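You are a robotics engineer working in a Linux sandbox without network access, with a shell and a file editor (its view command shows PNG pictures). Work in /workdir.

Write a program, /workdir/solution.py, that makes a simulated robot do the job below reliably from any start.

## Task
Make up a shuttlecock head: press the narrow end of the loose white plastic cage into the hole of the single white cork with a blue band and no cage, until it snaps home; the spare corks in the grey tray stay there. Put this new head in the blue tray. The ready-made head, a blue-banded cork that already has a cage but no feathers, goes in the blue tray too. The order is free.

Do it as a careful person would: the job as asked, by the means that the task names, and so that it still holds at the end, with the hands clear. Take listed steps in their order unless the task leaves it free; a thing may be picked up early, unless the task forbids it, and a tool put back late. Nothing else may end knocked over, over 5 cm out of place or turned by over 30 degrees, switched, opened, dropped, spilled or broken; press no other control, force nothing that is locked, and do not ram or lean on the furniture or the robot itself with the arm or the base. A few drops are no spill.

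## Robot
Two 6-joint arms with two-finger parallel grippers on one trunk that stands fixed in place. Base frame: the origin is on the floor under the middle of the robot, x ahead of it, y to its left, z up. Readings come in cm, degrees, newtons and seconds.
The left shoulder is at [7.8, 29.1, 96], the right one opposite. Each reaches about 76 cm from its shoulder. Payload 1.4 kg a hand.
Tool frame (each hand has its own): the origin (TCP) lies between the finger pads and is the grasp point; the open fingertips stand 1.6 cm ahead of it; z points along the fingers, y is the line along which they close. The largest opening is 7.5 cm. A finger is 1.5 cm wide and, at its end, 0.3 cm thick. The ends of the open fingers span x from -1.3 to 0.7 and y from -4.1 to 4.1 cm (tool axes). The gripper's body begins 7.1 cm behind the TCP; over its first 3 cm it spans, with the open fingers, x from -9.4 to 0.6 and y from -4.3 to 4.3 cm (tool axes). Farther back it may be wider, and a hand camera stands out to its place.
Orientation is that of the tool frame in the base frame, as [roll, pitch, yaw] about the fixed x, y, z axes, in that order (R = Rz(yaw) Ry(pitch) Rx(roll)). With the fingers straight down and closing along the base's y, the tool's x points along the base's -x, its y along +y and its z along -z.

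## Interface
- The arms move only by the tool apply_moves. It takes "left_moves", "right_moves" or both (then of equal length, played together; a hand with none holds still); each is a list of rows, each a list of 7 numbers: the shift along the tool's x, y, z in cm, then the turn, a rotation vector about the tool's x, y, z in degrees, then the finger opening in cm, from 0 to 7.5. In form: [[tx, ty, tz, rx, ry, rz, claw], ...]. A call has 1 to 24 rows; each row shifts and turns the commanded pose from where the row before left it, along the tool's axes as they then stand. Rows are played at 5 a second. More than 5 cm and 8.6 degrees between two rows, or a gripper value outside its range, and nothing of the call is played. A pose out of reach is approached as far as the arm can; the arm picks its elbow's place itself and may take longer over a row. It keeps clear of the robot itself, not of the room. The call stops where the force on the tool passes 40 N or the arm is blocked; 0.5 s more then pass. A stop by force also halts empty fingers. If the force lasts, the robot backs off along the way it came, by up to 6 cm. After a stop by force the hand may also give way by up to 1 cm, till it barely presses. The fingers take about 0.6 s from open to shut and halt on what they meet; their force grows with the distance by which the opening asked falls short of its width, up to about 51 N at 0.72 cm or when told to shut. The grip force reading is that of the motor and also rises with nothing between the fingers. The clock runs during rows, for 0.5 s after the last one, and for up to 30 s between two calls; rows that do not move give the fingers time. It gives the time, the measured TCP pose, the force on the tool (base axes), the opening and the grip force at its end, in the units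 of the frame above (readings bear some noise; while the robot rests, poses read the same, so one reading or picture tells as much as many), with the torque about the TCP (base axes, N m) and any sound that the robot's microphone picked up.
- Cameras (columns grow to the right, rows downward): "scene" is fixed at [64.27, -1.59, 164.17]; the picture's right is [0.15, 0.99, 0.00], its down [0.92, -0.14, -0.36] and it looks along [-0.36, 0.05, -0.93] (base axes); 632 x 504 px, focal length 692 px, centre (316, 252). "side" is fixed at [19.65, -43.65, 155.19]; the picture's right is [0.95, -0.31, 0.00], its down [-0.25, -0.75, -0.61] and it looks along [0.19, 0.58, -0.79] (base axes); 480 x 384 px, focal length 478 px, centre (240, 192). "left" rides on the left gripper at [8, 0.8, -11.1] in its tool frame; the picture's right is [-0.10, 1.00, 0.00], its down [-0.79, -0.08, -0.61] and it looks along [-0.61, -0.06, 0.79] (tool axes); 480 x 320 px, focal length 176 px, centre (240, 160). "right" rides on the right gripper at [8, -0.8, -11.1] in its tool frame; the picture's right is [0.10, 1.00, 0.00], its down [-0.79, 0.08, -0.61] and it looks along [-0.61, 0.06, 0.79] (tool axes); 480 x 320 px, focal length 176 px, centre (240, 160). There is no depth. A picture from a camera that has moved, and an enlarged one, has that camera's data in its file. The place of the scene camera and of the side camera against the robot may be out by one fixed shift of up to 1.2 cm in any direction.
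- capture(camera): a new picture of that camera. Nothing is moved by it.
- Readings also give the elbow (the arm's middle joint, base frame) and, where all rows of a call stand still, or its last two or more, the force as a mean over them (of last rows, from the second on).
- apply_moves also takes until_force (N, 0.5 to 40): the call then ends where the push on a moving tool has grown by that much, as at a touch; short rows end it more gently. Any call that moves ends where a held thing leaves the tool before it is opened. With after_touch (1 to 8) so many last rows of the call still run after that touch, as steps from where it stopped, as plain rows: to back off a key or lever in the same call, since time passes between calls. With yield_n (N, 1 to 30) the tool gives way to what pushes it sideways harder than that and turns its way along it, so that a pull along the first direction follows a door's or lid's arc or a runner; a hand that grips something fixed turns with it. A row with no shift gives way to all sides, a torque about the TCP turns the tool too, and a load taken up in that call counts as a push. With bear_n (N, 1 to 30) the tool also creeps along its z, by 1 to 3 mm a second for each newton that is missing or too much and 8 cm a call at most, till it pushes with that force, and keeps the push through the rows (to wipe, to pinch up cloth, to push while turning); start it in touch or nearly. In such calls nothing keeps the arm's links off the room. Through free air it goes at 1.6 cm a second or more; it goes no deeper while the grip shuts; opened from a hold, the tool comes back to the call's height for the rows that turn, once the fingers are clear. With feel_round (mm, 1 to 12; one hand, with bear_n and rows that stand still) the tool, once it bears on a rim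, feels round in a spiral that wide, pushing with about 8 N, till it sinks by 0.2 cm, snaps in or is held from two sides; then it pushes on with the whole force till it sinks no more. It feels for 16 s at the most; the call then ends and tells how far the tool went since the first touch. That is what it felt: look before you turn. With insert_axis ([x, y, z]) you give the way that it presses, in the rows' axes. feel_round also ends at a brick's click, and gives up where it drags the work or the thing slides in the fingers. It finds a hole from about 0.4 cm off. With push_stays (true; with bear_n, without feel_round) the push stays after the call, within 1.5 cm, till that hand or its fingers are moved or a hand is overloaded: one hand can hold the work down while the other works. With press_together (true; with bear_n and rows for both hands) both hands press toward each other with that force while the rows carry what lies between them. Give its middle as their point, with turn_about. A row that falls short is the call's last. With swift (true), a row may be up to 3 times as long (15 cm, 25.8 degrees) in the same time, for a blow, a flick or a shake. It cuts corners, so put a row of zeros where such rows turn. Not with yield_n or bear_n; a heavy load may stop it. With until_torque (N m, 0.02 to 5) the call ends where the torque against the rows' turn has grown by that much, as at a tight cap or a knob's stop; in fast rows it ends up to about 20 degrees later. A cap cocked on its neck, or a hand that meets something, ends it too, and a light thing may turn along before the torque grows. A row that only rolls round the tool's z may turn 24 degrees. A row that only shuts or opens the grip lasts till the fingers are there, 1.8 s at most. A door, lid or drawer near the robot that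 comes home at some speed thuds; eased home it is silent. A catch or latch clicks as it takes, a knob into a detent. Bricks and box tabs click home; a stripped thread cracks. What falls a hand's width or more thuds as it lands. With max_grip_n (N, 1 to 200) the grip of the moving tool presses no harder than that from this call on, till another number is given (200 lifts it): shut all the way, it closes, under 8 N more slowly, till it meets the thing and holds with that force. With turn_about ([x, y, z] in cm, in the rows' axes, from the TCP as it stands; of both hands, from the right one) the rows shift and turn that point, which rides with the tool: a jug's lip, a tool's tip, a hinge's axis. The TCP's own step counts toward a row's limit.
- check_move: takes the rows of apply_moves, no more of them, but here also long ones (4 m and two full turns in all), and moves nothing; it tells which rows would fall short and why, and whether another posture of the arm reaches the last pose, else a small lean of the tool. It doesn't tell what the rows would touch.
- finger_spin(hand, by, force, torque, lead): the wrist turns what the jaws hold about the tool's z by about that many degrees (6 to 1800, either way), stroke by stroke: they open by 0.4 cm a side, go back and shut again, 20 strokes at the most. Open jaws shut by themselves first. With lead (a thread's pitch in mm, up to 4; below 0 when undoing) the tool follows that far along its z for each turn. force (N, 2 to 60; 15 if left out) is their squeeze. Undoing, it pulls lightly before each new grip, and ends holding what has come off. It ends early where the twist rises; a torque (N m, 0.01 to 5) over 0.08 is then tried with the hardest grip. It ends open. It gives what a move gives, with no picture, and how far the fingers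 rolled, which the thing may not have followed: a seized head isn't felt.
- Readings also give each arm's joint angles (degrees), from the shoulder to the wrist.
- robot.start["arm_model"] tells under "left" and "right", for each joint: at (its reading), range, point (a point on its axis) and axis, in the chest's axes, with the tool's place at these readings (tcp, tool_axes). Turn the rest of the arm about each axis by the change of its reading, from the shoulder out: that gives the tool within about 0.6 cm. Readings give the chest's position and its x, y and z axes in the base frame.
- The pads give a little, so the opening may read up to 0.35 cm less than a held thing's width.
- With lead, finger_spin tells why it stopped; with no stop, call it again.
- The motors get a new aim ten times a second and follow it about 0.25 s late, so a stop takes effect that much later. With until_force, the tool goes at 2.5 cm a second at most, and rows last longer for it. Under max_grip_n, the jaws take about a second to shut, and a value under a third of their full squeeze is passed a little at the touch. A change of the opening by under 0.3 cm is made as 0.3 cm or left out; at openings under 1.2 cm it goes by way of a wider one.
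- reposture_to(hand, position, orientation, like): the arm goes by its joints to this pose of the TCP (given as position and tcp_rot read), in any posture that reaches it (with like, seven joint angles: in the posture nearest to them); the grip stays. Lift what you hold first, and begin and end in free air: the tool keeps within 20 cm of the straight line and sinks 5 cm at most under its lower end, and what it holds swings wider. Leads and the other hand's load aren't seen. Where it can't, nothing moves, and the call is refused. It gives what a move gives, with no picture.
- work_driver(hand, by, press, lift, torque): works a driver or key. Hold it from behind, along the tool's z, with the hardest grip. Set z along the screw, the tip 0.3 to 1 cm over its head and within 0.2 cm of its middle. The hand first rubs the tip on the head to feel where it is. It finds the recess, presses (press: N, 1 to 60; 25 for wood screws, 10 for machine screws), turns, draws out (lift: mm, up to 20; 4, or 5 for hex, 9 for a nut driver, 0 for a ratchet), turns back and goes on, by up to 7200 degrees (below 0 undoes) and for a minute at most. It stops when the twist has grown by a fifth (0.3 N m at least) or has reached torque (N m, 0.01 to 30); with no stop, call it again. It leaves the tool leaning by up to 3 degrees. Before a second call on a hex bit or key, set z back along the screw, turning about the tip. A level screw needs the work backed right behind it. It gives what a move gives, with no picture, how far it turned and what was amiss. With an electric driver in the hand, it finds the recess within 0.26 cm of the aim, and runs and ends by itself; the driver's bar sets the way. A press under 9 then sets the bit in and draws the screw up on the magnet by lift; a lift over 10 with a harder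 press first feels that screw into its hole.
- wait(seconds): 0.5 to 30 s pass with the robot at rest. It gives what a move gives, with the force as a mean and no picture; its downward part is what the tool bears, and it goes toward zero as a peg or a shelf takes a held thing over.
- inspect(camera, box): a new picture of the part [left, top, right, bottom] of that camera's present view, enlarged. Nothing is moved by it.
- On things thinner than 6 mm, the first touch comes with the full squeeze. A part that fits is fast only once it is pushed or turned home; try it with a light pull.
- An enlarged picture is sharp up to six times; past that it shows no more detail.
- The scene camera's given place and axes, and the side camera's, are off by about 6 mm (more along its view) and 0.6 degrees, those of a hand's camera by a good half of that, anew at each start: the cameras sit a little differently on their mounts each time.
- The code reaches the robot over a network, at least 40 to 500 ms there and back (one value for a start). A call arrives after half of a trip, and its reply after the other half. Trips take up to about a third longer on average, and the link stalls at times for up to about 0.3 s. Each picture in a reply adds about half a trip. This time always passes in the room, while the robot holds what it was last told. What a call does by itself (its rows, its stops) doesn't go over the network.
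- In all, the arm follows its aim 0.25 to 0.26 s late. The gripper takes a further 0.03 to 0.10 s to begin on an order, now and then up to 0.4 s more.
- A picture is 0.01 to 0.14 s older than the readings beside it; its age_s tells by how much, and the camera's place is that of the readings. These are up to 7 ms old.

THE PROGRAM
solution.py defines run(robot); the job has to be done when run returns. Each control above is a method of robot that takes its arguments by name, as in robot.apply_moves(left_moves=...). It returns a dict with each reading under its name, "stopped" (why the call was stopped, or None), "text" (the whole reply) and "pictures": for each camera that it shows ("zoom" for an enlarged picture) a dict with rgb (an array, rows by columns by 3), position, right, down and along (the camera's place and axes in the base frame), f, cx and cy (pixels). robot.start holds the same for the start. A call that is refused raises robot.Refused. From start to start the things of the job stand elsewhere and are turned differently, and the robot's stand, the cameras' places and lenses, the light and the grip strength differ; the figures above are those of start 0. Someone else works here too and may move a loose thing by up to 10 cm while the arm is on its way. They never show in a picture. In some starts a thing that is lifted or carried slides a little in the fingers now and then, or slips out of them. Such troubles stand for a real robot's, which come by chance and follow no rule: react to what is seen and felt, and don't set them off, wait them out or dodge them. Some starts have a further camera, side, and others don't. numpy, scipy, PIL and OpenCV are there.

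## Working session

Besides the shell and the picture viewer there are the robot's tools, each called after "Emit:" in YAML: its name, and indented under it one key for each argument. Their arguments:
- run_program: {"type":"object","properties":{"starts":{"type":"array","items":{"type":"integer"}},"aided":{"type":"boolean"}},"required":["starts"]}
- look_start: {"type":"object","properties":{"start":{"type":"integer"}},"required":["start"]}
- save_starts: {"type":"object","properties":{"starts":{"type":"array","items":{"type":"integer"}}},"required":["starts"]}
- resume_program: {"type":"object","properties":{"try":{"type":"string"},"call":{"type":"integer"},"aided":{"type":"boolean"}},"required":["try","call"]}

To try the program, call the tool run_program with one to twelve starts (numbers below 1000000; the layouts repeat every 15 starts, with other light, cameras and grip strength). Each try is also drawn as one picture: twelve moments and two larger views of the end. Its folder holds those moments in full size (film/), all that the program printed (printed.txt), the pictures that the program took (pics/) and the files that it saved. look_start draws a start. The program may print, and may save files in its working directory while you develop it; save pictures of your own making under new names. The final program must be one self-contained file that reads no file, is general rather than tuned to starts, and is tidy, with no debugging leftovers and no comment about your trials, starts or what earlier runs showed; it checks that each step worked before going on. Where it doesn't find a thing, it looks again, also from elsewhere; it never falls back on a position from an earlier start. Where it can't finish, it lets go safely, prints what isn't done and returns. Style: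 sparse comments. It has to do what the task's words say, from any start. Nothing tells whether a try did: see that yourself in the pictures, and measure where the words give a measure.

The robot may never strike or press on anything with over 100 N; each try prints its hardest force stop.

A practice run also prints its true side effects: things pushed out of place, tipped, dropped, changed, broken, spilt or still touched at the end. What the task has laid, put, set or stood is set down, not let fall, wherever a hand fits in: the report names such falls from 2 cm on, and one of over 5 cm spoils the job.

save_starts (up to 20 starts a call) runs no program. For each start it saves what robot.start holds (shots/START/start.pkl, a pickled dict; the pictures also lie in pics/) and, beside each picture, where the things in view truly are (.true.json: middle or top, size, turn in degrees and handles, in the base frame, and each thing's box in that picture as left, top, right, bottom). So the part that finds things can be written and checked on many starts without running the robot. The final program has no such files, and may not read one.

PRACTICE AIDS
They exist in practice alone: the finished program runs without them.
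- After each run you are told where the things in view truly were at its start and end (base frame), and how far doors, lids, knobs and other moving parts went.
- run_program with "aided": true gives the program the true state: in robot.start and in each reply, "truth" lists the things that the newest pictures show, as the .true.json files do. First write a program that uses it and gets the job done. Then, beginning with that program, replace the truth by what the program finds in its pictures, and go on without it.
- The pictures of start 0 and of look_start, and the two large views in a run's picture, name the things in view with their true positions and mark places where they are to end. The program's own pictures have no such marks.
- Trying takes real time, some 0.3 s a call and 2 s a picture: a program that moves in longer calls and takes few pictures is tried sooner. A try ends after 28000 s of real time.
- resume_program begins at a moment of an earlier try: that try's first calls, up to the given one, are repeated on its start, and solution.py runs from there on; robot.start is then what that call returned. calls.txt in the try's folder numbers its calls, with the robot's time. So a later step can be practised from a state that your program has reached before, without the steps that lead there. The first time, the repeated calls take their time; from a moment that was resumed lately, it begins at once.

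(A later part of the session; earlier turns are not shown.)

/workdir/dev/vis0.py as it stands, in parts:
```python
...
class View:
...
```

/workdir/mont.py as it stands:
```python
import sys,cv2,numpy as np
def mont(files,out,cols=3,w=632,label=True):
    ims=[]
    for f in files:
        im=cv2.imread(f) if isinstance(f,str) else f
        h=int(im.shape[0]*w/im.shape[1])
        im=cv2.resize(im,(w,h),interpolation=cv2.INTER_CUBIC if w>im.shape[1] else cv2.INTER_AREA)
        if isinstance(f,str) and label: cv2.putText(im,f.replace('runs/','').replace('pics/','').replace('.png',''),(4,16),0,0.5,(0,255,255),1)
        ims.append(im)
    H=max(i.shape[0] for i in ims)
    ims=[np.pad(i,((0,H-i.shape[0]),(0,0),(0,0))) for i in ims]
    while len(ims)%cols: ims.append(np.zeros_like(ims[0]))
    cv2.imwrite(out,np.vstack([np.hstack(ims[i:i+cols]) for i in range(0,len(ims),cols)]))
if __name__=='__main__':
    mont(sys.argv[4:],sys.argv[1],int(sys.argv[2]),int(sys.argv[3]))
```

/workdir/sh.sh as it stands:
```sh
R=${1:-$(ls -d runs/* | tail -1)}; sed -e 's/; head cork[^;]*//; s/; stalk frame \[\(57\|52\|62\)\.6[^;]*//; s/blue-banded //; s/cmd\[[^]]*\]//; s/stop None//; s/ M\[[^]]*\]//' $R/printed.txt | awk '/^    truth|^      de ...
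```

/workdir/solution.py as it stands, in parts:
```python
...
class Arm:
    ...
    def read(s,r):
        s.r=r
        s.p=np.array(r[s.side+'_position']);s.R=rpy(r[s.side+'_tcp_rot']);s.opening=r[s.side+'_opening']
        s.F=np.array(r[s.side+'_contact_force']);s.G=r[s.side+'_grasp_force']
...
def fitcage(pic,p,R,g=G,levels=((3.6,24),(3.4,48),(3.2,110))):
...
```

```bash
cd /workdir; bash sh.sh | tail -32; ls runs/008_start3/pics/*zoom.png | wc -l; python3 mont.py v/a.png 4 400 $(ls runs/008_start3/pics/*zoom.png | tail -16)
```

```text
cage [45.29 14.35 74.89] [-3.36 -3.01 -0.86] 0.4888240299349106 in tool: ring [0.18 0.16 1.84] axis [-0.03 0. -1. ]
[10.7] left err[ 0.28 -0.15 0.55] rot[-0.01 -0.73 0.22] F[-0.2 0.2 2.1] open 6.0 G 0.0 []
[11.6] left settle [-0.28 0.15 -0.55] err[ 0.17 -0.14 0.43] rot[-0.04 -0.88 -0.04] F[-5.9 1.6 1.4] open 6.0 G 0.1 []
[14.4] left close err[ 0.01 -0.05 0.24] rot[ 0.23 -0.46 -0.14] F[-1.8 0.3 1.4] open 3.68 G 34.3 [] | truth: cork [41.6, 8.1, 76.1] y46.0 t0; stalk frame [45.0, 14.9, 77.0] y-90.0 t0
cage [45.19 14.32 74.83] [-3.82 -3.2 -1.19] 0.6585855097732966 in tool: ring [-0.4 -0.01 -0.08] axis [-0.02 0. -1. ]
[16.6] left lift err[-0.3 0.11 -0.87] rot[ 0.79 0.84 -0.17] F[-5.5 0.8 -1.4] open 3.68 G 34.1 [] | truth: cork [41.6, 8.1, 76.1] y46.0 t0; stalk frame [44.6, 15.1, 80.9] y-90.0 t1
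cage [44.77 14.53 78.74] [-2.64 -0.92 -1.23] 0.512549873019736 in tool: ring [-0.46 -0.01 -0.11] axis [-0.04 0. -1. ]
[19.1] left err[-0.02 0.05 -0.13] rot[-0.1 0.33 -0.21] F[-5.6 3.9 -1.7] open 3.68 G 33.6 [] | truth: cork [41.6, 8.1, 76.1] y46.0 t0; stalk frame [42.0, 8.3, 81.5] y-90.0 t0
[20.4] left servo [-0.4 -0.2 -1.65] err[ 0.38 -0.17 0.57] rot[-0.58 -0.43 -0.21] F[-3.3 3.4 1.2] open 3.68 G 34.0 [] | truth: cork [41.6, 8.1, 76.1] y46.0 t0; stalk frame [42.2, 8.1, 81.1] y-90.0 t1
[21.6] left servo [-0.6 0. -1.25] err[ 0.29 -0.2 0.48] rot[-0.47 -0.26 -0.21] F[ 2.3 -0.7 1.1] open 3.68 G 33.8 [] | truth: cork [41.6, 8.1, 76.1] y46.0 t0; stalk frame [41.7, 8.0, 80.1] y-90.0 t1
[22.7] left servo [-0.1 0.1 -0.25] err[ 0.27 -0.22 0.48] rot[-0.47 -0.26 -0.21] F[ 2.4 -0.7 1.1] open 3.68 G 33.6 [] | truth: cork [41.6, 8.1, 76.1] y46.0 t0; stalk frame [41.6, 8.1, 80.0] y-90.0 t1
[24.6] left down err[ 0.25 -0.15 0.62] rot[-0.47 -0.26 -0.21] F[-0.7 0.1 2. ] open 3.68 G 34.4 [] | truth: cork [41.6, 8.1, 76.1] y46.0 t0; stalk frame [41.6, 8.1, 79.8] y-90.0 t1
[25.8] left down err[ 0.25 -0.13 0.63] rot[-0.52 -0.35 -0.21] F[-0.9 1. 1.5] open 3.68 G 34.0 [] | truth: cork [41.6, 8.1, 76.1] y46.0 t0; stalk frame [41.6, 8.1, 79.5] y-90.0 t1
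[27.0] left down err[ 0.27 -0.11 0.66] rot[-0.58 -0.43 -0.11] F[-0.1 0.1 3. ] open 3.68 G 33.8 [] | truth: cork [41.6, 8.1, 76.2] y46.0 t1; stalk frame [41.6, 8.1, 79.3] y-90.0 t1
[28.3] left down err[ 0.29 -0.1 0.62] rot[-0.52 -0.35 -0.21] F[0.6 1. 3.1] open 3.68 G 34.3 [] | truth: cork [41.6, 8.1, 76.2] y46.0 t1; stalk frame [41.6, 8.1, 78.9] y-90.0 t1
[29.5] left down err[ 0.28 -0.09 0.91] rot[-0.52 -0.35 -0.21] F[0.8 0. 4.2] open 3.68 G 33.7 [] | truth: cork [41.6, 8.1, 76.2] y46.0 t1; stalk frame [41.6, 8.1, 78.9] y-90.0 t1
bias [ 0.18 0.76 0.92 -1.13 0.3 0.36]
[32.1] left F2 err[ 0.43 -0.14 1.34] rot[-0.92 -0.8 -0.1 ] F[-6.3 3.4 4. ] open 3.68 G 33.9 [] | depth 0.06 lat [-0.03 0.04 -0. ] rot [-0.14 -0.03 0.09] mean [3.63, -1.9, 6.74] | truth: cork [41.6, 8.1, 76.2] y46.0 t1; stalk frame [41.6, 8.1, 78.9] y-90.0 t1
[34.6] left F4 err[ 0.58 -0.28 1.81] rot[-1.15 -1.36 -0.16] F[-0.2 0.8 6.9] open 3.68 G 33.4 [] | depth 0.09 lat [-0.05 -0. -0. ] rot [-0.11 -0.17 -0. ] mean [0.8, -0.23, 7.28] | truth: cork [41.6, 8.1, 76.2] y46.0 t1; stalk frame [41.6, 8.1, 78.9] y-90.0 t1
[37.2] left F6 err[ 0.75 -0.39 2.26] rot[-1.36 -1.69 -0.14] F[ 1.8 -0.7 9.5] open 3.68 G 34.0 [] | depth 0.13 lat [-0.06 -0.02 -0. ] rot [-0.05 -0.08 -0. ] mean [2.32, -0.64, 9.59] | truth: cork [41.6, 8.1, 76.2] y46.0 t1; stalk frame [41.6, 8.1, 78.9] y-90.0 t1
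[39.8] left F8 err[ 0.97 -0.47 2.7 ] rot[-1.62 -2.11 -0.11] F[ 0.8 0.5 10.9] open 3.68 G 33.5 [] | depth 0.18 lat [-0.04 -0.01 -0. ] rot [-0.05 -0.08 -0. ] mean [0.86, -0.2, 10.91] | truth: cork [41.6, 8.1, 76.2] y46.0 t1; stalk frame [41.7, 8.1, 78.9] y-90.0 t1
[42.4] left F10 err[ 1.14 -0.59 3.15] rot[-1.83 -2.45 -0.09] F[ 1.1 1.3 12.3] open 3.68 G 34.0 [] | depth 0.22 lat [-0.06 -0.02 -0. ] rot [0. 0. 0.] mean [-0.06, 0.65, 12.61] | truth: cork [41.6, 8.1, 76.1] y46.0 t1; stalk frame [41.7, 8.1, 78.9] y-90.0 t1
[44.9] left F12 err[ 1.34 -0.65 3.58] rot[-2.09 -2.87 0.03] F[ 1.6 -0.2 15.9] open 3.68 G 33.1 [] | depth 0.27 lat [-0.05 0.02 -0. ] rot [ 0. -0. 0.1] mean [1.06, -0.07, 14.87] | truth: cork [41.6, 8.1, 76.1] y46.0 t1; stalk frame [41.7, 8.1, 78.9] y-90.0 t1
[47.6] left F14 err[ 1.49 -0.8 3.98] rot[-2.35 -3.29 -0.04] F[-1.4 0.8 15.7] open 3.67 G 33.1 [] | depth 0.35 lat [-0.11 -0.02 -0. ] rot [0. 0. 0.] mean [-0.79, 1.54, 16.1] | truth: cork [41.6, 8.1, 76.1] y46.0 t0; stalk frame [41.7, 8.1, 78.9] y-91.0 t1
[50.4] left F16 err[ 1.8 -0.91 4.39] rot[-2.61 -3.71 -0.02] F[-2.5 2.8 17.7] open 3.67 G 33.1 [] | depth 0.42 lat [-0. -0.01 0. ] rot [0. 0. 0.] mean [-0.87, 1.0, 18.42] | truth: cork [41.7, 8.1, 76.1] y46.0 t0; stalk frame [41.7, 8.0, 78.9] y-91.0 t0
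[52.9] left F18 err[ 1.96 -1.05 4.71] rot[-2.93 -4.22 0.01] F[-0.3 1.9 19.2] open 3.67 G 33.0 ['heard: snap'] | depth 0.58 lat [-0.07 -0.03 -0. ] rot [-0.05 -0.08 -0. ] mean [-0.5, 0.61, 18.68] | truth: cork [41.7, 8.1, 76.1] y46.0 t0; stalk frame [41.7, 8.1, 78.8] y-91.0 t0
[55.5] left F20 err[ 2.26 -1.07 5.19] rot[-3.08 -4.47 0.23] F[ 0.6 -0.8 20.7] open 3.67 G 33.2 [] | depth 0.57 lat [ 0.02 0.07 -0. ] rot [0.05 0.09 0.2 ] mean [-0.43, 0.15, 20.92] | truth: cork [41.7, 8.0, 76.1] y46.0 t1; stalk frame [41.7, 8.0, 78.8] y-91.0 t1
[58.1] left F22 err[ 2.57 -1.18 5.48] rot[-3. -5.46 0.09] F[ 0.9 0.4 21.3] open 3.68 G 34.3 [] | depth 0.75 lat [ 0.1 0.09 -0. ] rot [ 0.4 -0.48 0.06] mean [1.06, -0.05, 22.06] | truth: cork [41.9, 8.1, 76.2] y48.0 t12; stalk frame [42.4, 8.3, 78.7] y-89.0 t12
[60.8] left F24 err[ 3.53 -1.18 5.5 ] rot[-2.7 -7.63 0.2 ] F[ 0.9 1.1 21.4] open 3.6 G 33.9 [] | depth 1.21 lat [0.82 0.24 0.01] rot [ 0.95 -2.24 0.23] mean [1.13, 0.61, 21.41] | truth: cork [41.7, 8.0, 76.2] y48.0 t13; stalk frame [42.3, 8.2, 78.7] y-89.0 t13
[63.3] left F26 err[ 3.92 -1.52 5.81] rot[-3.59 -8.49 0.2 ] F[-0.6 1.4 22.8] open 3.6 G 33.7 [] | depth 1.38 lat [0.97 0.04 0.03] rot [ 0.33 -2.67 0.21] mean [2.13, -0.35, 22.81] | truth: cork [41.6, 8.0, 76.2] y49.0 t17; stalk frame [42.4, 8.0, 78.7] y-88.0 t17
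[67.2] left unload err[ 0.12 0.19 -0.06] rot[ 0.3 -0.15 0.15] F[-7.6 4.5 1.8] open 3.6 G 33.2 [] | truth: cork [39.9, 8.4, 76.3] y50.0 t23; stalk frame [40.9, 8.4, 78.7] y-88.0 t23
[68.8] left up err[ 0.09 0.37 -0.86] rot[0.91 0.65 0.15] F[ 4.2 -2.9 -0.9] open 3.6 G 33.6 [] | truth: cork [39.7, 8.5, 82.4] y51.0 t24; stalk frame [40.8, 8.5, 84.9] y-88.0 t24
20
```

View /workdir/v/a.png

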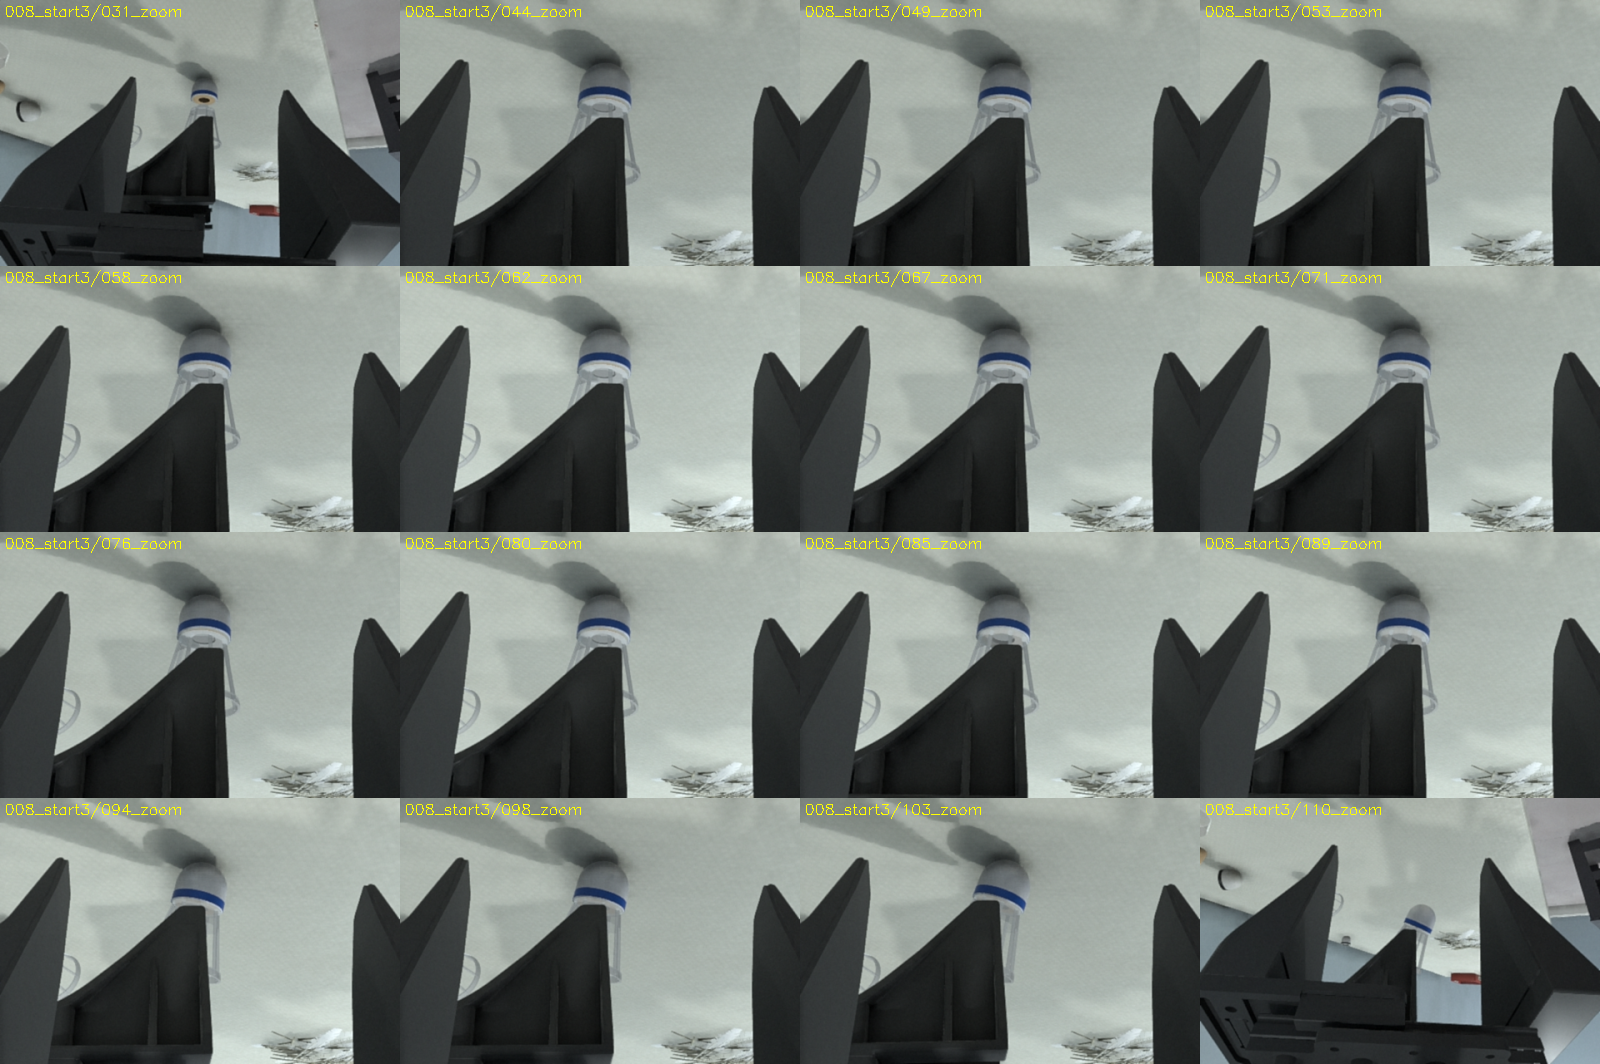

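```bash
cd /workdir; mkdir -p src; python3 - <<'E'
import pickle,numpy as np
np.set_printoptions(precision=2,suppress=True,linewidth=200)
s=pickle.load(open('shots/3/start.pkl','rb'))
for k,v in s['arm_model']['left'].items():print(k,np.array(v).tolist())
print(s['arm_model']['right']['range'],s['arm_model']['right']['at'])
print(s['text'][:1500])
print({k:(v.shape if hasattr(v,'shape') else v) for k,v in s['pictures']['left'].items()})
E
grep -i -m3 "reach" runs/00[2-7]*/printed.txt | cut -c1-700 | head -5; tail -3 runs/008_start3/calls.txt | cut -c1-400
```

```text
at [30.75, 14.9, 0.0, 88.3, 76.43, 89.43, 30.67]
range [[-148.0, 173.0], [-88.0, 118.0], [0.0, 0.0], [2.0, 175.0], [-88.0, 88.0], [2.0, 178.0], [-118.0, 118.0]]
point [[6.0, 30.0, -4.09], [7.72, 28.98, 0.0], [7.72, 28.98, 0.0], [13.55, 25.5, 25.51], [35.23, 12.61, 25.76], [38.67, 10.57, 18.38], [35.27, 12.54, 14.83]]
axis [[0.0, 0.0, -1.0], [0.5113, 0.8594, 0.0], [0.0, 0.0, 0.0], [0.5113, 0.8594, 0.0], [0.5113, 0.8594, 0.0], [0.8594, -0.5113, 0.0064], [-0.0005, 0.0118, 0.9999]]
slides [False, False, False, False, False, False, False]
tcp [30.88, 12.4, 1.73]
tool_axes [[-1.0, 0.0015, -0.0005], [0.0015, 0.9999, -0.0118], [0.0005, -0.0118, -0.9999]]
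[[-148.0, 173.0], [-88.0, 118.0], [0.0, 0.0], [2.0, 175.0], [-88.0, 88.0], [2.0, 178.0], [-118.0, 118.0]] [29.02, 11.82, 0.0, 92.34, 75.84, 89.59, 28.81]
time: 0.0
left_position: [30.87, 12.38, 97.74]
left_tcp_rot: [-179.3, 0.0, 179.9]
left_contact_force: [0.4, 0.1, -0.3]
left_moment: [-0.02, -0.03, 0.0]
left_opening: 7.5
left_grasp_force: 0.0
left_joint angles: [30.7, 14.9, 0.0, 88.3, 76.4, 89.4, 30.7]
left_elbow: [13.6, 25.5, 121.52]
right_position: [30.05, -14.1, 97.66]
right_tcp_rot: [179.6, -0.2, -179.8]
right_contact_force: [-0.3, -0.6, 0.2]
right_moment: [-0.02, -0.03, -0.01]
right_opening: 7.5
right_grasp_force: 0.0
right_joint angles: [29.0, 11.8, 0.0, 92.3, 75.8, 89.6, 28.8]
right_elbow: [12.51, -26.4, 121.81]
chest position: [-0.0, 0.01, 95.99]
chest axes: [[1.0, -0.0002, 0.0], [0.0002, 1.0, 0.0], [0.0, 0.0, 1.0]]
{'position': (3,), 'right': (3,), 'down': (3,), 'along': (3,), 'f': 175.5, 'cx': 240.0, 'cy': 160.0, 'age_s': 0.026, 'rgb': (320, 480, 3)}
runs/004_start10/printed.txt:[26.1] left  cmd[57.3 16.1 83.3] err[-5.27 -1.03  0.8 ] rot[ -0.21  -1.5  -23.2 ] F[-0.6  0.2  1.7] M[0.04, 0.04, -0.05] open 7.49 G 0.1 stop None ['left hand out of reach, approached as far as the arm can: row 4 (row 4: joint 4 at its end (1 is at the shoulder); short by 0.9 cm and 3.0 degrees)']
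runs/004_start10/printed.txt:[30.4] left  cmd[57.3 16.1 91.3] err[-5.99 -0.49 -3.59] rot[ -0.     0.73 -22.1 ] F[ 9.  -3.7 -0.4] M[-0.01, 0.02, 0.05] open 7.49 G 0.0 stop None ['left hand out of reach, approached as far as the arm can: row 3 (row 3: joint 4 at its end (1 is at the shoulder); short by 2.7 cm and 0.0 degrees)']
runs/004_start10/printed.txt:[36.2] right  cmd[46.5 14.4 86.1] err[ -5.36 -13.94   4.05] rot[0.8 0.1 0.3] F[-10.   -8.9  -1.7] M[0.07, -0.01, 0.06] open 7.49 G 0.1 stop None ['right hand out of reach, approached as far as the arm can: row 12 (row 12: joint 4 at its end (1 is at the shoulder); short by 0.9 cm and 0.0 degrees)']
runs/004_start3/printed.txt:[32.3] left  cmd[57.3 11.1 83.3] err[-6.52 -2.   -0.12] rot[ -0.59  -3.47 -22.49] F[-3.9  1.1 -0.7] M[-0.14, -0.32, -0.04] open 7.5 G 0.0 stop None ['left hand out of reach, approached as far as the arm can: row 4 (row 4: joint 4 at its end (1 is at the shoulder); short by 0.9 cm and 2.0 degrees)']
runs/004_start3/printed.txt:[38.1] left  cmd[57.3 11.1 91.3] err[-6.43 -1.87 -4.37] rot[ -1.05  -4.   -21.52] F[ 6.  -3.3 -1.9] M[-0.13, -0.35, -0.03] open 7.5 G 0.0 stop None ['left hand out of reach, approached as far as the arm can: row 2 (row 2: joint 4 at its end (1 is at the shoulder); short by 1.0 cm and 0.0 degrees)']
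96 69.0 s capture
97 69.3 s capture
98 69.7 s inspect
```

```bash
cd /workdir; cat > src/a_base.py <<'E'
"""Makes up a shuttlecock head and lays it, with the ready-made one, in the blue tray.

Lengths are in cm, angles in degrees and forces in N. A pose is a point and a rotation matrix.
"""
from dataclasses import dataclass
from functools import lru_cache
from itertools import product

import cv2
import numpy as np
from scipy.optimize import least_squares
from scipy.spatial.transform import Rotation

TABLE = 75.0
UP = np.array([0.0, 0.0, 1.0])
FINGERS_DOWN = np.diag([-1.0, 1.0, -1.0])
JOINT_STIFFNESS = np.radians([80, 80, 80, 10, 10, 10])  # N m a degree


class Setback(Exception):
    """A step did not work; the job is taken up again from a fresh look."""


# ---------------------------------------------------------------- geometry

def norm(v):
    return float(np.linalg.norm(v))


def unit(v):
    return np.asarray(v, float) / max(norm(v), 1e-9)


def flat(v):
    return np.array([v[0], v[1], 0.0])


def heading(degrees):
    return np.array([np.cos(np.radians(degrees)), np.sin(np.radians(degrees)), 0.0])


def bearing(v):
    return float(np.degrees(np.arctan2(v[1], v[0])))


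def angle(a, b):
    return float(np.degrees(np.arctan2(norm(np.cross(a, b)), np.dot(a, b))))


def turn(vector):
    return cv2.Rodrigues(np.radians(np.asarray(vector, float)))[0]


def turn_of(R):
    return Rotation.from_matrix(R).as_rotvec(degrees=True)


def swing(a, b):
    """The least rotation that takes direction a to b."""
    axis = np.cross(a, b)
    if norm(axis) < 1e-9:
        axis = np.cross(a, [0.6, 0.8, 0.1])
    return turn(unit(axis) * angle(a, b))


def hand_pose(yaw, lean=0.0, bank=0.0):
    """Fingers down, leaning forward along the yaw and banked to its left."""
    return turn([0, 0, yaw]) @ turn([0, -lean, 0]) @ turn([bank, 0, 0]) @ FINGERS_DOWN


E
cat > src/b_arm.py <<'E'
# ---------------------------------------------------------------- arms

class Chain:
    """Kinematics of one arm in the base frame."""

    def __init__(self, start, side):
        m = start["arm_model"][side]
        chest, origin = np.array(start["chest axes"], float).T, np.array(start["chest position"], float)
        used = [i for i, (low, high) in enumerate(m["range"]) if high > low]
        self.q0 = np.array(m["at"], float)[used]
        self.low, self.high = np.array(m["range"], float)[used].T
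        self.points = np.array(m["point"], float)[used] @ chest.T + origin
        self.axes = np.array([unit(chest @ np.array(m["axis"][i], float)) for i in used])
        self.p0 = chest @ np.array(m["tcp"], float) + origin
        self.R0 = Rotation.from_matrix(chest @ np.array(m["tool_axes"], float).T).as_matrix()
        self.shoulder = flat(self.points[0])

    def forward(self, q):
        """The tool's pose, and its rates per degree of each joint."""
        R, shift, points, axes = np.eye(3), np.zeros(3), [], []
        for axis, point, change in zip(self.axes, self.points, q - self.q0):
            points.append(R @ point + shift)
            axes.append(R @ axis)
            R = R @ turn(axis * change)
            shift = points[-1] - R @ point
        p, axes = R @ self.p0 + shift, np.array(axes)
        return p, R @ self.R0, np.vstack([np.radians(np.cross(axes, p - np.array(points))).T, axes.T])

    def inverse(self, p, R):
        """Joint angles for a pose, and how far they stay from their ends (below 0: out of reach)."""
        q = np.array([-bearing(p - self.shoulder), 45, 95, 50, 90, 0.0])
        _, seed, rates = self.forward(q)
        q[5] = turn_of(swing(R[:, 2], seed[:, 2]) @ R @ seed.T) @ rates[3:, 5]
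        for _ in range(14):
            p1, R1, rates = self.forward(q)
            miss = np.r_[p - p1, turn_of(R @ R1.T)]
            if np.abs(miss).max() < 0.005:
                return q, float(min((q - self.low).min(), (self.high - q).min(), q[2] - 18))
            step = np.linalg.solve(rates.T @ rates + 1e-5 * np.eye(6), rates.T @ miss)
            q += step * min(1, 25 / np.abs(step).max())
            q[2] = max(q[2], 3.0)
        return q, -99.0

    def reaches(self, p, R, margin=2.0):
        return norm(flat(p) - self.shoulder) < 74 and self.inverse(p, R)[1] >= margin


class Arm:
    """One arm, with its measured pose (p, R) and its commanded pose (aim, aim_R)."""

    def __init__(self, robot, side):
        self.robot, self.side, self.chain = robot, side, Chain(robot.start, side)
        self.heard = []
        self.note(robot.start)
        self.aim, self.aim_R, self.claw = self.p, self.R, min(7.5, round(self.opening, 1))

    def note(self, reply):
        self.p = np.array(reply[self.side + "_position"], float)
        self.R = Rotation.from_euler("xyz", reply[self.side + "_tcp_rot"], degrees=True).as_matrix()
        self.opening = reply[self.side + "_opening"]
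        self.heard += [line for line in reply["text"].splitlines() if line.startswith("heard")]
        self.reply = reply #DEV

    def play(self, poses, claw=None, hold=0, **options):
        """Runs through the poses, one a row."""
        self.claw = self.claw if claw is None else claw
        rows = []
        for p, R in poses:
            rows.append([*map(float, self.aim_R.T @ (p - self.aim)), *map(float, turn_of(self.aim_R.T @ R)), self.claw])
            self.aim, self.aim_R = p, R
        rows += [[0, 0, 0, 0, 0, 0, self.claw]] * hold
        for i in range(0, len(rows), 24):
            reply = self.robot.apply_moves(**{self.side + "_moves": rows[i:i + 24]}, **options)
            self.note(reply)
            log_move(self, reply) #DEV
            if reply["stopped"] or "out of reach" in reply["text"]:
                self.aim, self.aim_R = self.p, self.R
                raise Setback(f"the {self.side} arm stopped: {reply['stopped'] or 'out of reach'}")

    def line(self, p, R=None, step=1.5, **options):
        """Commands a straight move."""
        twist = np.zeros(3) if R is None else turn_of(R @ self.aim_R.T)
        n = int(max(norm(p - self.aim) / step, norm(twist) / min(4 * step, 7))) + 1
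        self.play([(self.aim + (p - self.aim) * t, turn(twist * t) @ self.aim_R) for t in np.arange(1, n + 1) / n], **options)

    def nudge(self, shift, twist=(0, 0, 0), **options):
        self.line(self.aim + shift, turn(twist) @ self.aim_R, **options)

    def settle(self, p, R, near=0.12, tries=4):
        """Corrects the command until the measured pose is the wanted one."""
        for _ in range(tries):
            if norm(p - self.p) < near and norm(turn_of(R @ self.R.T)) < 1.0:
                break
            self.nudge(0.7 * (p - self.p), 0.7 * turn_of(R @ self.R.T))

    def travel(self, p, R, **options):
        """A long move by way of the joints, which keeps it within reach, sinking no lower than its ends."""
        start, goal = self.chain.inverse(self.aim, self.aim_R)[0], self.chain.inverse(p, R)[0]
        n = int(max(norm(p - self.aim) / 2.5, np.abs(goal - start).max() / 5)) + 2
        poses = []
        for t in np.arange(1, n + 1) / n:
            point, axes, _ = self.chain.forward(start + t * (goal - start))
            point[2] = max(point[2], min(p[2], self.aim[2]))
            poses.append((point, axes))
        self.play(poses[:-1] + [(p, R)], **options)

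    def grip(self, force):
        self.play([], claw=0.0, hold=7, max_grip_n=force)

    def loaded(self, q, tip, force):
        """The command under which the soft joints stay at q while the point tip of the tool pushes with this force."""
        _, R, rates = self.chain.forward(q)
        torque = (np.degrees(rates[:3]).T @ force + rates[3:].T @ np.cross(R @ tip, force)) / 100
        return self.chain.forward(q + torque / JOINT_STIFFNESS)[:2]


E
cat > dev/devlib.py <<'E'
import pickle, time
np.set_printoptions(precision=2,suppress=True,linewidth=200)
VERB=True
def log_move(s,r):
    if not VERB:return
    extra=[l for l in r['text'].split('\n') if not l.startswith(('left_','right_','chest','time')) and 'joints allow' not in l]
    print(f"[{r['time']:.1f}] {s.side[0]} p{s.p} lag{s.p-s.aim} rot{turn_of(s.R@s.aim_R.T)} F{r.get(s.side+'_mean force',r[s.side+'_contact_force'])} o{s.opening} G{r[s.side+'_grasp_force']} {r['stopped'] or ''} {extra or ''}")
def proj(p,X):
    d=np.asarray(X,float)-p['position']
    z=d@p['along']
    return np.stack([p['cx']+p['f']*(d@p['right'])/z,p['cy']+p['f']*(d@p['down'])/z],-1)
def things(r,name): return [t for t in r.get('truth',[]) if t['name']==name]
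def show(r,names=('blue-banded cork','stalk frame')):
    print('    truth:','; '.join(f"{t['name'][:6]} {t['centre']} y{t['yaw']} t{t['tilt']}" for t in r.get('truth',[]) if t['name'] in names and not(t['name']=='stalk frame' and t['yaw']==84 and t['tilt']==81)))
def zoom(robot,cam,pic,X,k=6):
    H,W=pic['rgb'].shape[:2];u,v=proj(pic,X);w,h=W/k,H/k
    l=int(np.clip(u-w/2,0,W-w));t=int(np.clip(v-h/2,0,H-h))
    return robot.inspect(camera=cam,box=[l,t,int(l+w),int(t+h)])
E
cat > dev/e7.py <<'E'
from scipy.ndimage import center_of_mass
D=[]
def look(robot,A,X,k,tag):
    r=robot.capture(camera=A.side);z=zoom(robot,A.side,r['pictures'][A.side],X,k)['pictures']['zoom']
    D.append(dict(tag=tag,pic=r['pictures'][A.side],z=z,p=A.p,R=A.R,truth=r['truth'],X=X));show(r);return r,z
def seecage(robot,A,c,tag):
    r,pic=look(robot,A,c,3.5,tag)
    v=View(pic,c,4,40);m=(v.chroma>.02)&(v.lum>.6)&(v.chroma<.1);cy,cx=center_of_mass(m)
    p=c-[0,0,2]+(cx-19.5)*v.step*v.A[0]+(cy-19.5)*v.step*v.A[1]
    p,R,v,W,e=fitcage(pic,p,np.eye(3))
    print('cage',p,turn_of(R),round(e,2),'in tool: ring',A.R.T@(p+R@[0,0,3.85]-A.p),'axis',A.R.T@R[:,2])
    return p,R
def run(robot):
    try: go(robot)
    finally: pickle.dump(D,open('data.pkl','wb'))
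def go(robot):
    s=robot.start
    L=Arm(robot,'left');Rr=Arm(robot,'right');ch=L.chain
    cage=[t for t in things(s,'stalk frame') if t['tilt']<20][0];c=np.array(cage['centre'])
    cork=np.array(things(s,'blue-banded cork')[0]['centre'])
    yaw=bearing(cork-ch.shoulder)
    for lean in range(3,30,3):
        R0=hand_pose(yaw,lean);Rs=hand_pose(yaw,lean-4)
        if all(ch.reaches(p,Rs) for p in(c+[0,0,6],cork+[0,0,7])):break
    print('yaw',yaw,'lean',lean)
    Rr.travel(np.array([30,-30,98.]),hand_pose(0))
    L.travel(c+[0,0,7],R0,hold=1)
    p,R=seecage(robot,L,c,'hover')
    Rt=swing(UP,R[:,2])@R0
    t=p+R@[0,0,3.85]+Rt@[.3,0,0.2]
    L.line(t+R[:,2]*1.5,Rt,claw=6)
    p,R=seecage(robot,L,p+R@[0,0,2],'pre')
    t=p+R@[0,0,3.85]+Rt@[.3,0,-.2]
    L.line(t);L.settle(t,Rt)
    L.grip(200)
    p,R=seecage(robot,L,p+R@[0,0,2],'gripped');inh=L.R.T@(p+R@[0,0,2]-L.p)
    L.nudge(UP*5)
    p,R=seecage(robot,L,L.p+L.R@inh,'lifted');peg=L.R.T@(p-L.p);ax=L.R.T@R[:,2]
    def held(r): return np.array(min(things(r,'stalk frame'),key=lambda t:np.linalg.norm(t['centre']-L.p))['centre'])
    r=robot.capture(camera='left')
    goal=cork+[0,0,1.15+2+.6]
    L.nudge(goal-held(r)+[0,0,1.5])
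    for i in range(8):
        r,_=look(robot,L,L.p+L.R@peg,3.2,'servo')
        cork=np.array(things(r,'blue-banded cork')[0]['centre']);goal=cork+[0,0,1.15+2+.6]
        e=goal-held(r)
        if norm(e[:2])<.05 and abs(e[2])<.35 and i:break
        L.nudge(.7*e)
    Rd=L.R.copy();a=-Rd@ax
    for i in range(8):
        e=goal-held(r);e[2]=0
        L.nudge(a*.3+.5*e);r,_=look(robot,L,L.p+L.R@peg,3.2,'down')
        if held(r)[2]<78.95:break
    p0,Rd=L.p.copy(),L.R.copy();qc=ch.inverse(L.aim,L.aim_R)[0];a=-Rd@ax
    last=0
    for F in range(3,34,3):
        L.play([L.loaded(qc,peg,a*f) for f in np.linspace(last,F,4)[1:]]);last=F
        d=L.p-p0;print('      F',F,'depth %.2f'%(d@a),'lat',d-a*(d@a),'rot',turn_of(L.R@Rd.T))
        if any('snap' in h for h in L.heard) or norm(d)>1.5:break
    res=f"RESULT lean {lean} F {F} heard {L.heard} depth {d@a:.2f} lat {norm(d-a*(d@a)):.2f} Fz {L.reply['left_contact_force'][2]} G {L.reply['left_grasp_force']}"
    L.play([L.loaded(qc,peg,a*f) for f in np.linspace(last,0,9)[1:]]);look(robot,L,L.p+L.R@peg,3.2,'unloaded')
    L.nudge(UP*4);look(robot,L,L.p+L.R@peg,3.2,'up')
    L.nudge(-UP*3)
    print(res)
E
cat src/a_base.py src/b_arm.py dev/devlib.py dev/vis0.py dev/e7.py > solution.py; python3 - <<'E'
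exec(open('/workdir/solution.py').read())
s=pickle.load(open('/workdir/shots/3/start.pkl','rb'))
for side in('left','right'):
    ch=Chain(s,side);t=time.time()
    for yaw in(-140,-100,-30,0,60,90,140):
        print(yaw,ch.inverse(np.array([45,10,80.]),hand_pose(yaw,10,5)))
    print(time.time()-t)
E
```

```text
-140 (array([  28.2 ,   41.  ,   89.73,   48.29,   78.87, -111.25]), 6.752077965221886)
-100 (array([ 29.58,  41.19,  89.59,  41.1 ,  82.31, -69.42]), 46.90252180619524)
-30 (array([29.08, 45.52, 81.91, 42.5 , 94.84, -0.89]), 45.50449035157616)
0 (array([27.94, 47.67, 77.81, 48.01, 99.09, 27.87]), 39.99395242265847)
60 (array([ 25.4 ,  49.89,  73.66,  60.71, 100.33,  86.24]), 27.290672882370345)
90 (array([ 24.62,  49.26,  74.98,  64.52,  96.94, 115.61]), 2.389935998140487)
140 (array([ 24.81,  46.05,  81.  ,  63.9 ,  87.77, 165.05]), -47.04913471230924)
0.0072479248046875
-140 (array([ 47.39,  83.46,   9.06,  97.99,  93.68, 187.28]), -99.0)
-100 (array([ 46.14,  83.28,   8.79,  93.45,  99.72, 146.15]), -99.0)
-30 (array([43.88, 75.1 , 23.57, 73.67, 98.16, 72.89]), -99.0)
0 (array([43.62, 85.86,  3.69, 79.74, 93.23, 42.87]), -99.0)
60 (array([ 44.68,  86.53,   3.  ,  82.26,  82.51, -15.23]), -99.0)
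90 (array([ 45.68,  86.62,   3.  ,  86.92,  79.4 , -44.44]), -99.0)
140 (array([ 47.26,  86.34,   3.6 ,  95.57,  80.28, 266.33]), -99.0)
0.0170590877532959
```

Emit:
run_program:
  starts: [0,4,8,13]
  aided: true

```text
start 0: the program crashed; ended at 7 s after 4 calls; force stops 0; side effects: none; picture: runs/009_start0/film.png
truly, at the start (base frame, cm): blue-banded cork middle [52.7, 9.5, 76.1], turned 122.0 degrees; heads tray middle [37.2, -15.8, 76.7], turned 20.0 degrees; head cork middle [57.3, 16.1, 76.3], turned 84.0 degrees; stalk frame middle [45.0, 20.0, 77.0], turned -90.0 degrees; stalk frame middle [57.6, 18.7, 76.6], turned 84.0 degrees; clear tape roll middle [57.7, -0.2, 75.7], turned -90.0 degrees; feather middle [61.9, -17.0, 75.2], turned -98.0 degrees; feather middle [46.7, 48.0, 76.1], turned -140.0 degrees; feather middle [47.7, 48.1, 76.2], turned -145.0 degrees; feather middle [46.0, 48.3, 75.2], turned -170.0 degrees; bare cork middle [64.4, 4.5, 76.3], turned -90.0 degrees; feather middle [63.5, -16.7, 75.3], turned -85.0 degrees; black-banded cork middle [65.4, 10.1, 76.2], turned -31.0 degrees
truly, at the end (base frame, cm): blue-banded cork middle [52.7, 9.5, 76.1], turned 122.0 degrees; heads tray middle [37.2, -15.8, 76.7], turned 20.0 degrees; head cork middle [57.3, 16.1, 76.3], turned 84.0 degrees; stalk frame middle [45.0, 20.0, 77.0], turned -90.0 degrees; stalk frame middle [57.6, 18.7, 76.6], turned 84.0 degrees; black-banded cork middle [65.4, 10.1, 76.2], turned -31.0 degrees; clear tape roll middle [57.7, -0.2, 75.7], turned -90.0 degrees; bare cork middle [64.4, 4.5, 76.3], turned -90.0 degrees; labelled cork middle [80.1, 27.6, 76.0], turned -90.0 degrees; white feather middle [78.8, 3.0, 78.0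], turned -100.0 degrees; white feather middle [78.6, 2.9, 77.2], turned -100.0 degrees; black-banded cork middle [81.2, 29.8, 76.0], turned -90.0 degrees; white feather middle [79.1, 3.1, 78.6], turned -100.0 degrees; white feather middle [79.6, 3.1, 79.0], turned -100.0 degrees; marked shuttlecock middle [81.3, 6.2, 76.3], turned -100.0 degrees; cork band middle [74.8, 45.2, 76.8], turned -90.0 degrees
yaw -23.685547546994766 lean 12
[2.9] r p[ 30.16 -29.94  98.02] lag[0.16 0.06 0.02] rot[-0.4  0.2 -0.3] F[4.4, 0.5, 1.5] o7.49 G0.1  
[6.1] l p[45.12 19.9  84.6 ] lag[ 0.12 -0.1   0.6 ] rot[ 0.02 -0.44  0.13] F[-3.4, 0.5, 1.3] o7.49 G0.0  
    truth: blue-b [52.7, 9.5, 76.1] y122.0 t0; stalk  [45.0, 20.0, 77.0] y-90.0 t0
Traceback (most recent call last):
  File "solution.py", line 281, in run
    try: go(robot)
         ~~^^^^^^^
  File "solution.py", line 295, in go
    p,R=seecage(robot,L,c,'hover')
        ~~~~~~~^^^^^^^^^^^^^^^^^^^
  File "solution.py", line 275, in seecage
    v=View(pic,c,4,40);m=(v.chroma>.02)&(v.lum>.6)&(v.chroma<.1);cy,cx=center_of_mass(m)
  File "solution.py", line 243, in __init__
    A=camera_axes(pic);r=unit(np.cross(A[1],a));s.A=np.array([r,np.cross(a,r),a]);s.n=n;s.f=s.dist*n/(2*half);s.blur=blur;s.step=2*half/n
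  File "solution.py", line 239, in camera_axes
    return Rot.from_matrix(np.array([pic['right'],pic['down'],pic['along']],float)).as_matrix()
           ^^^
NameError: name 'Rot' is not defined

start 4: the program crashed; ended at 7 s after 4 calls; force stops 0; side effects: none; picture: runs/009_start4/film.png
truly, at the start (base frame, cm): blue-banded cork middle [59.6, 11.1, 76.1], turned 108.0 degrees; heads tray middle [39.7, -19.8, 76.7], turned 117.0 degrees; head cork middle [57.3, 16.1, 76.3], turned 84.0 degrees; stalk frame middle [45.0, 20.0, 77.0], turned -90.0 degrees; clear tape roll middle [57.7, -0.1, 75.7], turned -90.0 degrees; stalk frame middle [57.6, 18.7, 76.6], turned 84.0 degrees; feather middle [46.6, 48.0, 76.1], turned -140.0 degrees; feather middle [61.9, -17.0, 75.2], turned -98.0 degrees; feather middle [47.6, 48.1, 76.2], turned -145.0 degrees; feather middle [45.9, 48.3, 75.2], turned -170.0 degrees; feather middle [63.5, -16.7, 75.3], turned -85.0 degrees; feather middle [46.2, 50.0, 75.2], turned -172.0 degrees; feather middle [44.0, 52.5, 76.1], turned -122.0 degrees; feather middle [50.0, 48.8, 75.9], turned 173.0 degrees; feather middle [47.7, 49.9, 76.0], turned 165.0 degrees; feather middle [46.9, 51.4, 76.8], turned 175.0 degrees
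truly, at the end (base frame, cm): blue-banded cork middle [59.6, 11.1, 76.1], turned 108.0 degrees; heads tray middle [39.7, -19.8, 76.7], turned 117.0 degrees; head cork middle [57.3, 16.1, 76.3], turned 84.0 degrees; stalk frame middle [45.0, 20.0, 77.0], turned -90.0 degrees; stalk frame middle [57.6, 18.7, 76.6], turned 84.0 degrees; black-banded cork middle [65.4, 10.1, 76.2], turned -31.0 degrees; cork band middle [66.1, 9.6, 76.4], turned -31.0 degrees; clear tape roll middle [57.7, -0.1, 75.7], turned -90.0 degrees; bare cork middle [64.4, 4.6, 76.3], turned -90.0 degrees; feather middle [46.6, 48.0, 76.1], turned -140.0 degrees; feather middle [47.6, 48.1, 76.2], turned -145.0 degrees; feather middle [50.0, 48.8, 75.9], turned 173.0 degrees; feather middle [49.5, 48.5, 75.4], turned 108.0 degrees; feather middle [50.2, 49.9, 75.7], turned -177.0 degrees; feather middle [47.7, 49.9, 76.0], turned 165.0 degrees; feather middle [49.8, 51.2, 76.0], turned -170.0 degrees
yaw -19.432765635178775 lean 27
[2.6] r p[ 30.05 -29.93  97.93] lag[ 0.05  0.07 -0.07] rot[-0.2  0.5 -0.1] F[3.4, 0.4, 2.0] o7.5 G0.1  
[6.4] l p[45.14 20.2  84.57] lag[0.14 0.2  0.57] rot[ 0.09 -0.56  0.57] F[0.3, 0.5, 1.9] o7.5 G0.0  
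    truth: blue-b [59.6, 11.1, 76.1] y108.0 t0; stalk  [45.0, 20.0, 77.0] y-90.0 t0
Traceback (most recent call last):
  File "solution.py", line 281, in run
    try: go(robot)
         ~~^^^^^^^
  File "solution.py", line 295, in go
    p,R=seecage(robot,L,c,'hover')
        ~~~~~~~^^^^^^^^^^^^^^^^^^^
  File "solution.py", line 275, in seecage
    v=View(pic,c,4,40);m=(v.chroma>.02)&(v.lum>.6)&(v.chroma<.1);cy,cx=center_of_mass(m)
  File "solution.py", line 243, in __init__
    A=camera_axes(pic);r=unit(np.cross(A[1],a));s.A=np.array([r,np.cross(a,r),a]);s.n=n;s.f=s.dist*n/(2*half);s.blur=blur;s.step=2*half/n
  File "solution.py", line 239, in camera_axes
    return Rot.from_matrix(np.array([pic['right'],pic['down'],pic['along']],float)).as_matrix()
           ^^^
NameError: name 'Rot' is not defined

start 8: the program crashed; ended at 6 s after 4 calls; force stops 0; side effects: none; picture: runs/009_start8/film.png
truly, at the start (base frame, cm): blue-banded cork middle [30.8, 3.1, 76.1], turned 76.0 degrees; heads tray middle [45.2, -22.9, 76.7], turned 175.0 degrees; head cork middle [52.3, 16.1, 76.3], turned 84.0 degrees; stalk frame middle [40.0, 20.0, 77.0], turned -90.0 degrees; clear tape roll middle [52.7, -0.2, 75.7], turned -90.0 degrees; stalk frame middle [52.6, 18.7, 76.6], turned 84.0 degrees; feather middle [56.9, -17.0, 75.2], turned -98.0 degrees; feather middle [58.5, -16.7, 75.3], turned -85.0 degrees; bare cork middle [59.4, 4.5, 76.3], turned -90.0 degrees; feather middle [41.7, 48.0, 76.1], turned -140.0 degrees; feather middle [42.7, 48.1, 76.2], turned -145.0 degrees; feather middle [41.0, 48.3, 75.2], turned -170.0 degrees; black-banded cork middle [60.4, 10.1, 76.2], turned -31.0 degrees; cork band middle [61.1, 9.6, 76.4], turned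 -31.0 degrees; feather middle [41.2, 50.0, 75.2], turned -172.0 degrees; feather middle [45.0, 48.8, 75.9], turned 173.0 degrees
truly, at the end (base frame, cm): blue-banded cork middle [30.8, 3.1, 76.1], turned 76.0 degrees; heads tray middle [45.2, -22.9, 76.7], turned 175.0 degrees; head cork middle [52.3, 16.1, 76.3], turned 84.0 degrees; stalk frame middle [40.0, 20.0, 77.0], turned -90.0 degrees; stalk frame middle [52.6, 18.7, 76.6], turned 84.0 degrees; black-banded cork middle [60.4, 10.1, 76.2], turned -31.0 degrees; cork band middle [61.1, 9.6, 76.4], turned -31.0 degrees; clear tape roll middle [52.7, -0.2, 75.7], turned -90.0 degrees; bare cork middle [59.4, 4.5, 76.3], turned -90.0 degrees; feather middle [41.7, 48.0, 76.1], turned -140.0 degrees; feather middle [39.1, 52.5, 76.1], turned -122.0 degrees; cork label middle [75.1, 27.6, 77.1], turned -50.0 degrees; cork band middle [75.1, 27.6, 76.8], turned -90.0 degrees; loose cork band middle [75.2, 25.6, 75.2], turned 2.0 degrees; labelled cork middle [75.1, 27.6, 76.0], turned -90.0 degrees; feather middle [56.9, -17.0, 75.2], turned -98.0 degrees
yaw -47.332552628993376 lean 3
[2.4] r p[ 30.02 -29.99  97.87] lag[ 0.02  0.01 -0.13] rot[-0.6  0.4  0. ] F[3.3, 1.0, 2.3] o7.5 G0.1  
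[5.5] l p[40.11 19.93 84.4 ] lag[ 0.11 -0.07  0.4 ] rot[ 0.04 -0.64  0.16] F[-2.0, 0.0, 0.4] o7.5 G0.0  
    truth: blue-b [30.8, 3.1, 76.1] y76.0 t0; stalk  [40.0, 20.0, 77.0] y-90.0 t0
Traceback (most recent call last):
  File "solution.py", line 281, in run
    try: go(robot)
         ~~^^^^^^^
  File "solution.py", line 295, in go
    p,R=seecage(robot,L,c,'hover')
        ~~~~~~~^^^^^^^^^^^^^^^^^^^
  File "solution.py", line 275, in seecage
    v=View(pic,c,4,40);m=(v.chroma>.02)&(v.lum>.6)&(v.chroma<.1);cy,cx=center_of_mass(m)
  File "solution.py", line 243, in __init__
    A=camera_axes(pic);r=unit(np.cross(A[1],a));s.A=np.array([r,np.cross(a,r),a]);s.n=n;s.f=s.dist*n/(2*half);s.blur=blur;s.step=2*half/n
  File "solution.py", line 239, in camera_axes
    return Rot.from_matrix(np.array([pic['right'],pic['down'],pic['along']],float)).as_matrix()
           ^^^
NameError: name 'Rot' is not defined

start 13: the program crashed; ended at 7 s after 4 calls; force stops 0; side effects: none; picture: runs/009_start13/film.png
truly, at the start (base frame, cm): blue-banded cork middle [33.8, 1.3, 76.1], turned 96.0 degrees; heads tray middle [37.2, -11.3, 76.7], turned 9.0 degrees; head cork middle [57.3, 16.1, 76.3], turned 84.0 degrees; stalk frame middle [45.0, 20.0, 77.0], turned -90.0 degrees; stalk frame middle [57.6, 18.7, 76.6], turned 84.0 degrees; feather middle [46.6, 48.0, 76.1], turned -140.0 degrees; feather middle [47.6, 48.1, 76.2], turned -145.0 degrees; feather middle [45.9, 48.3, 75.2], turned -170.0 degrees; feather middle [46.2, 50.0, 75.2], turned -172.0 degrees; feather middle [50.0, 48.8, 75.9], turned 173.0 degrees; feather middle [44.0, 52.5, 76.1], turned -122.0 degrees; feather middle [47.7, 49.9, 76.0], turned 165.0 degrees; clear tape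 roll middle [57.7, -0.1, 75.7], turned -90.0 degrees; feather middle [45.3, 51.6, 75.3], turned -170.0 degrees; feather middle [46.9, 51.4, 76.8], turned 175.0 degrees; feather middle [47.3, 50.5, 76.2], turned 126.0 degrees
truly, at the end (base frame, cm): blue-banded cork middle [33.8, 1.3, 76.1], turned 96.0 degrees; heads tray middle [37.2, -11.3, 76.7], turned 9.0 degrees; head cork middle [57.3, 16.1, 76.3], turned 84.0 degrees; stalk frame middle [45.0, 20.0, 77.0], turned -90.0 degrees; stalk frame middle [57.6, 18.7, 76.6], turned 84.0 degrees; black-banded cork middle [65.4, 10.1, 76.2], turned -31.0 degrees; cork band middle [66.1, 9.6, 76.4], turned -31.0 degrees; clear tape roll middle [57.7, -0.1, 75.7], turned -90.0 degrees; bare cork middle [64.4, 4.6, 76.3], turned -90.0 degrees; feather middle [46.6, 48.0, 76.1], turned -140.0 degrees; feather middle [47.6, 48.1, 76.2], turned -145.0 degrees; feather middle [45.9, 48.3, 75.2], turned -170.0 degrees; feather middle [50.0, 48.8, 75.9], turned 173.0 degrees; feather middle [46.2, 50.0, 75.2], turned -172.0 degrees; feather middle [49.5, 48.5, 75.4], turned 108.0 degrees; feather middle [50.2, 49.9, 75.7], turned -177.0 degrees
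yaw -45.932875383336224 lean 3
[2.9] r p[ 29.98 -29.99  97.91] lag[-0.02  0.01 -0.09] rot[-0.5  0.2  0. ] F[4.5, 1.0, 2.1] o7.51 G0.1  
[5.8] l p[44.92 20.22 84.28] lag[-0.08  0.22  0.28] rot[0.28 0.14 0.74] F[-4.4, 1.4, 0.9] o7.51 G0.0  
    truth: blue-b [33.8, 1.3, 76.1] y96.0 t0; stalk  [45.0, 20.0, 77.0] y-90.0 t0
Traceback (most recent call last):
  File "solution.py", line 281, in run
    try: go(robot)
         ~~^^^^^^^
  File "solution.py", line 295, in go
    p,R=seecage(robot,L,c,'hover')
        ~~~~~~~^^^^^^^^^^^^^^^^^^^
  File "solution.py", line 275, in seecage
    v=View(pic,c,4,40);m=(v.chroma>.02)&(v.lum>.6)&(v.chroma<.1);cy,cx=center_of_mass(m)
  File "solution.py", line 243, in __init__
    A=camera_axes(pic);r=unit(np.cross(A[1],a));s.A=np.array([r,np.cross(a,r),a]);s.n=n;s.f=s.dist*n/(2*half);s.blur=blur;s.step=2*half/n
  File "solution.py", line 239, in camera_axes
    return Rot.from_matrix(np.array([pic['right'],pic['down'],pic['along']],float)).as_matrix()
           ^^^
NameError: name 'Rot' is not defined
```

```bash
cd /workdir; cat > names.py <<'E'
import sys,symtable,builtins
src=open(sys.argv[1]).read();t=symtable.symtable(src,'s','exec')
top={s.get_name() for s in t.get_symbols() if s.is_assigned() or s.is_imported() or s.is_namespace()}
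used=set()
def walk(b):
    for s in b.get_symbols():
        if s.is_referenced() and (s.is_global() or b is t):used.add(s.get_name())
        if s.is_declared_global():top.add(s.get_name())
    for c in b.get_children():walk(c)
walk(t)
print('undefined:',sorted(used-top-set(dir(builtins))))
if len(sys.argv)>2:print('unused:',sorted(top-used))
E
echo "Rot=Rotation" >> dev/devlib.py; cat src/a_base.py src/b_arm.py dev/devlib.py dev/vis0.py dev/e7.py > solution.py; python3 names.py solution.py
```

```text
undefined: ['fitcage']
```

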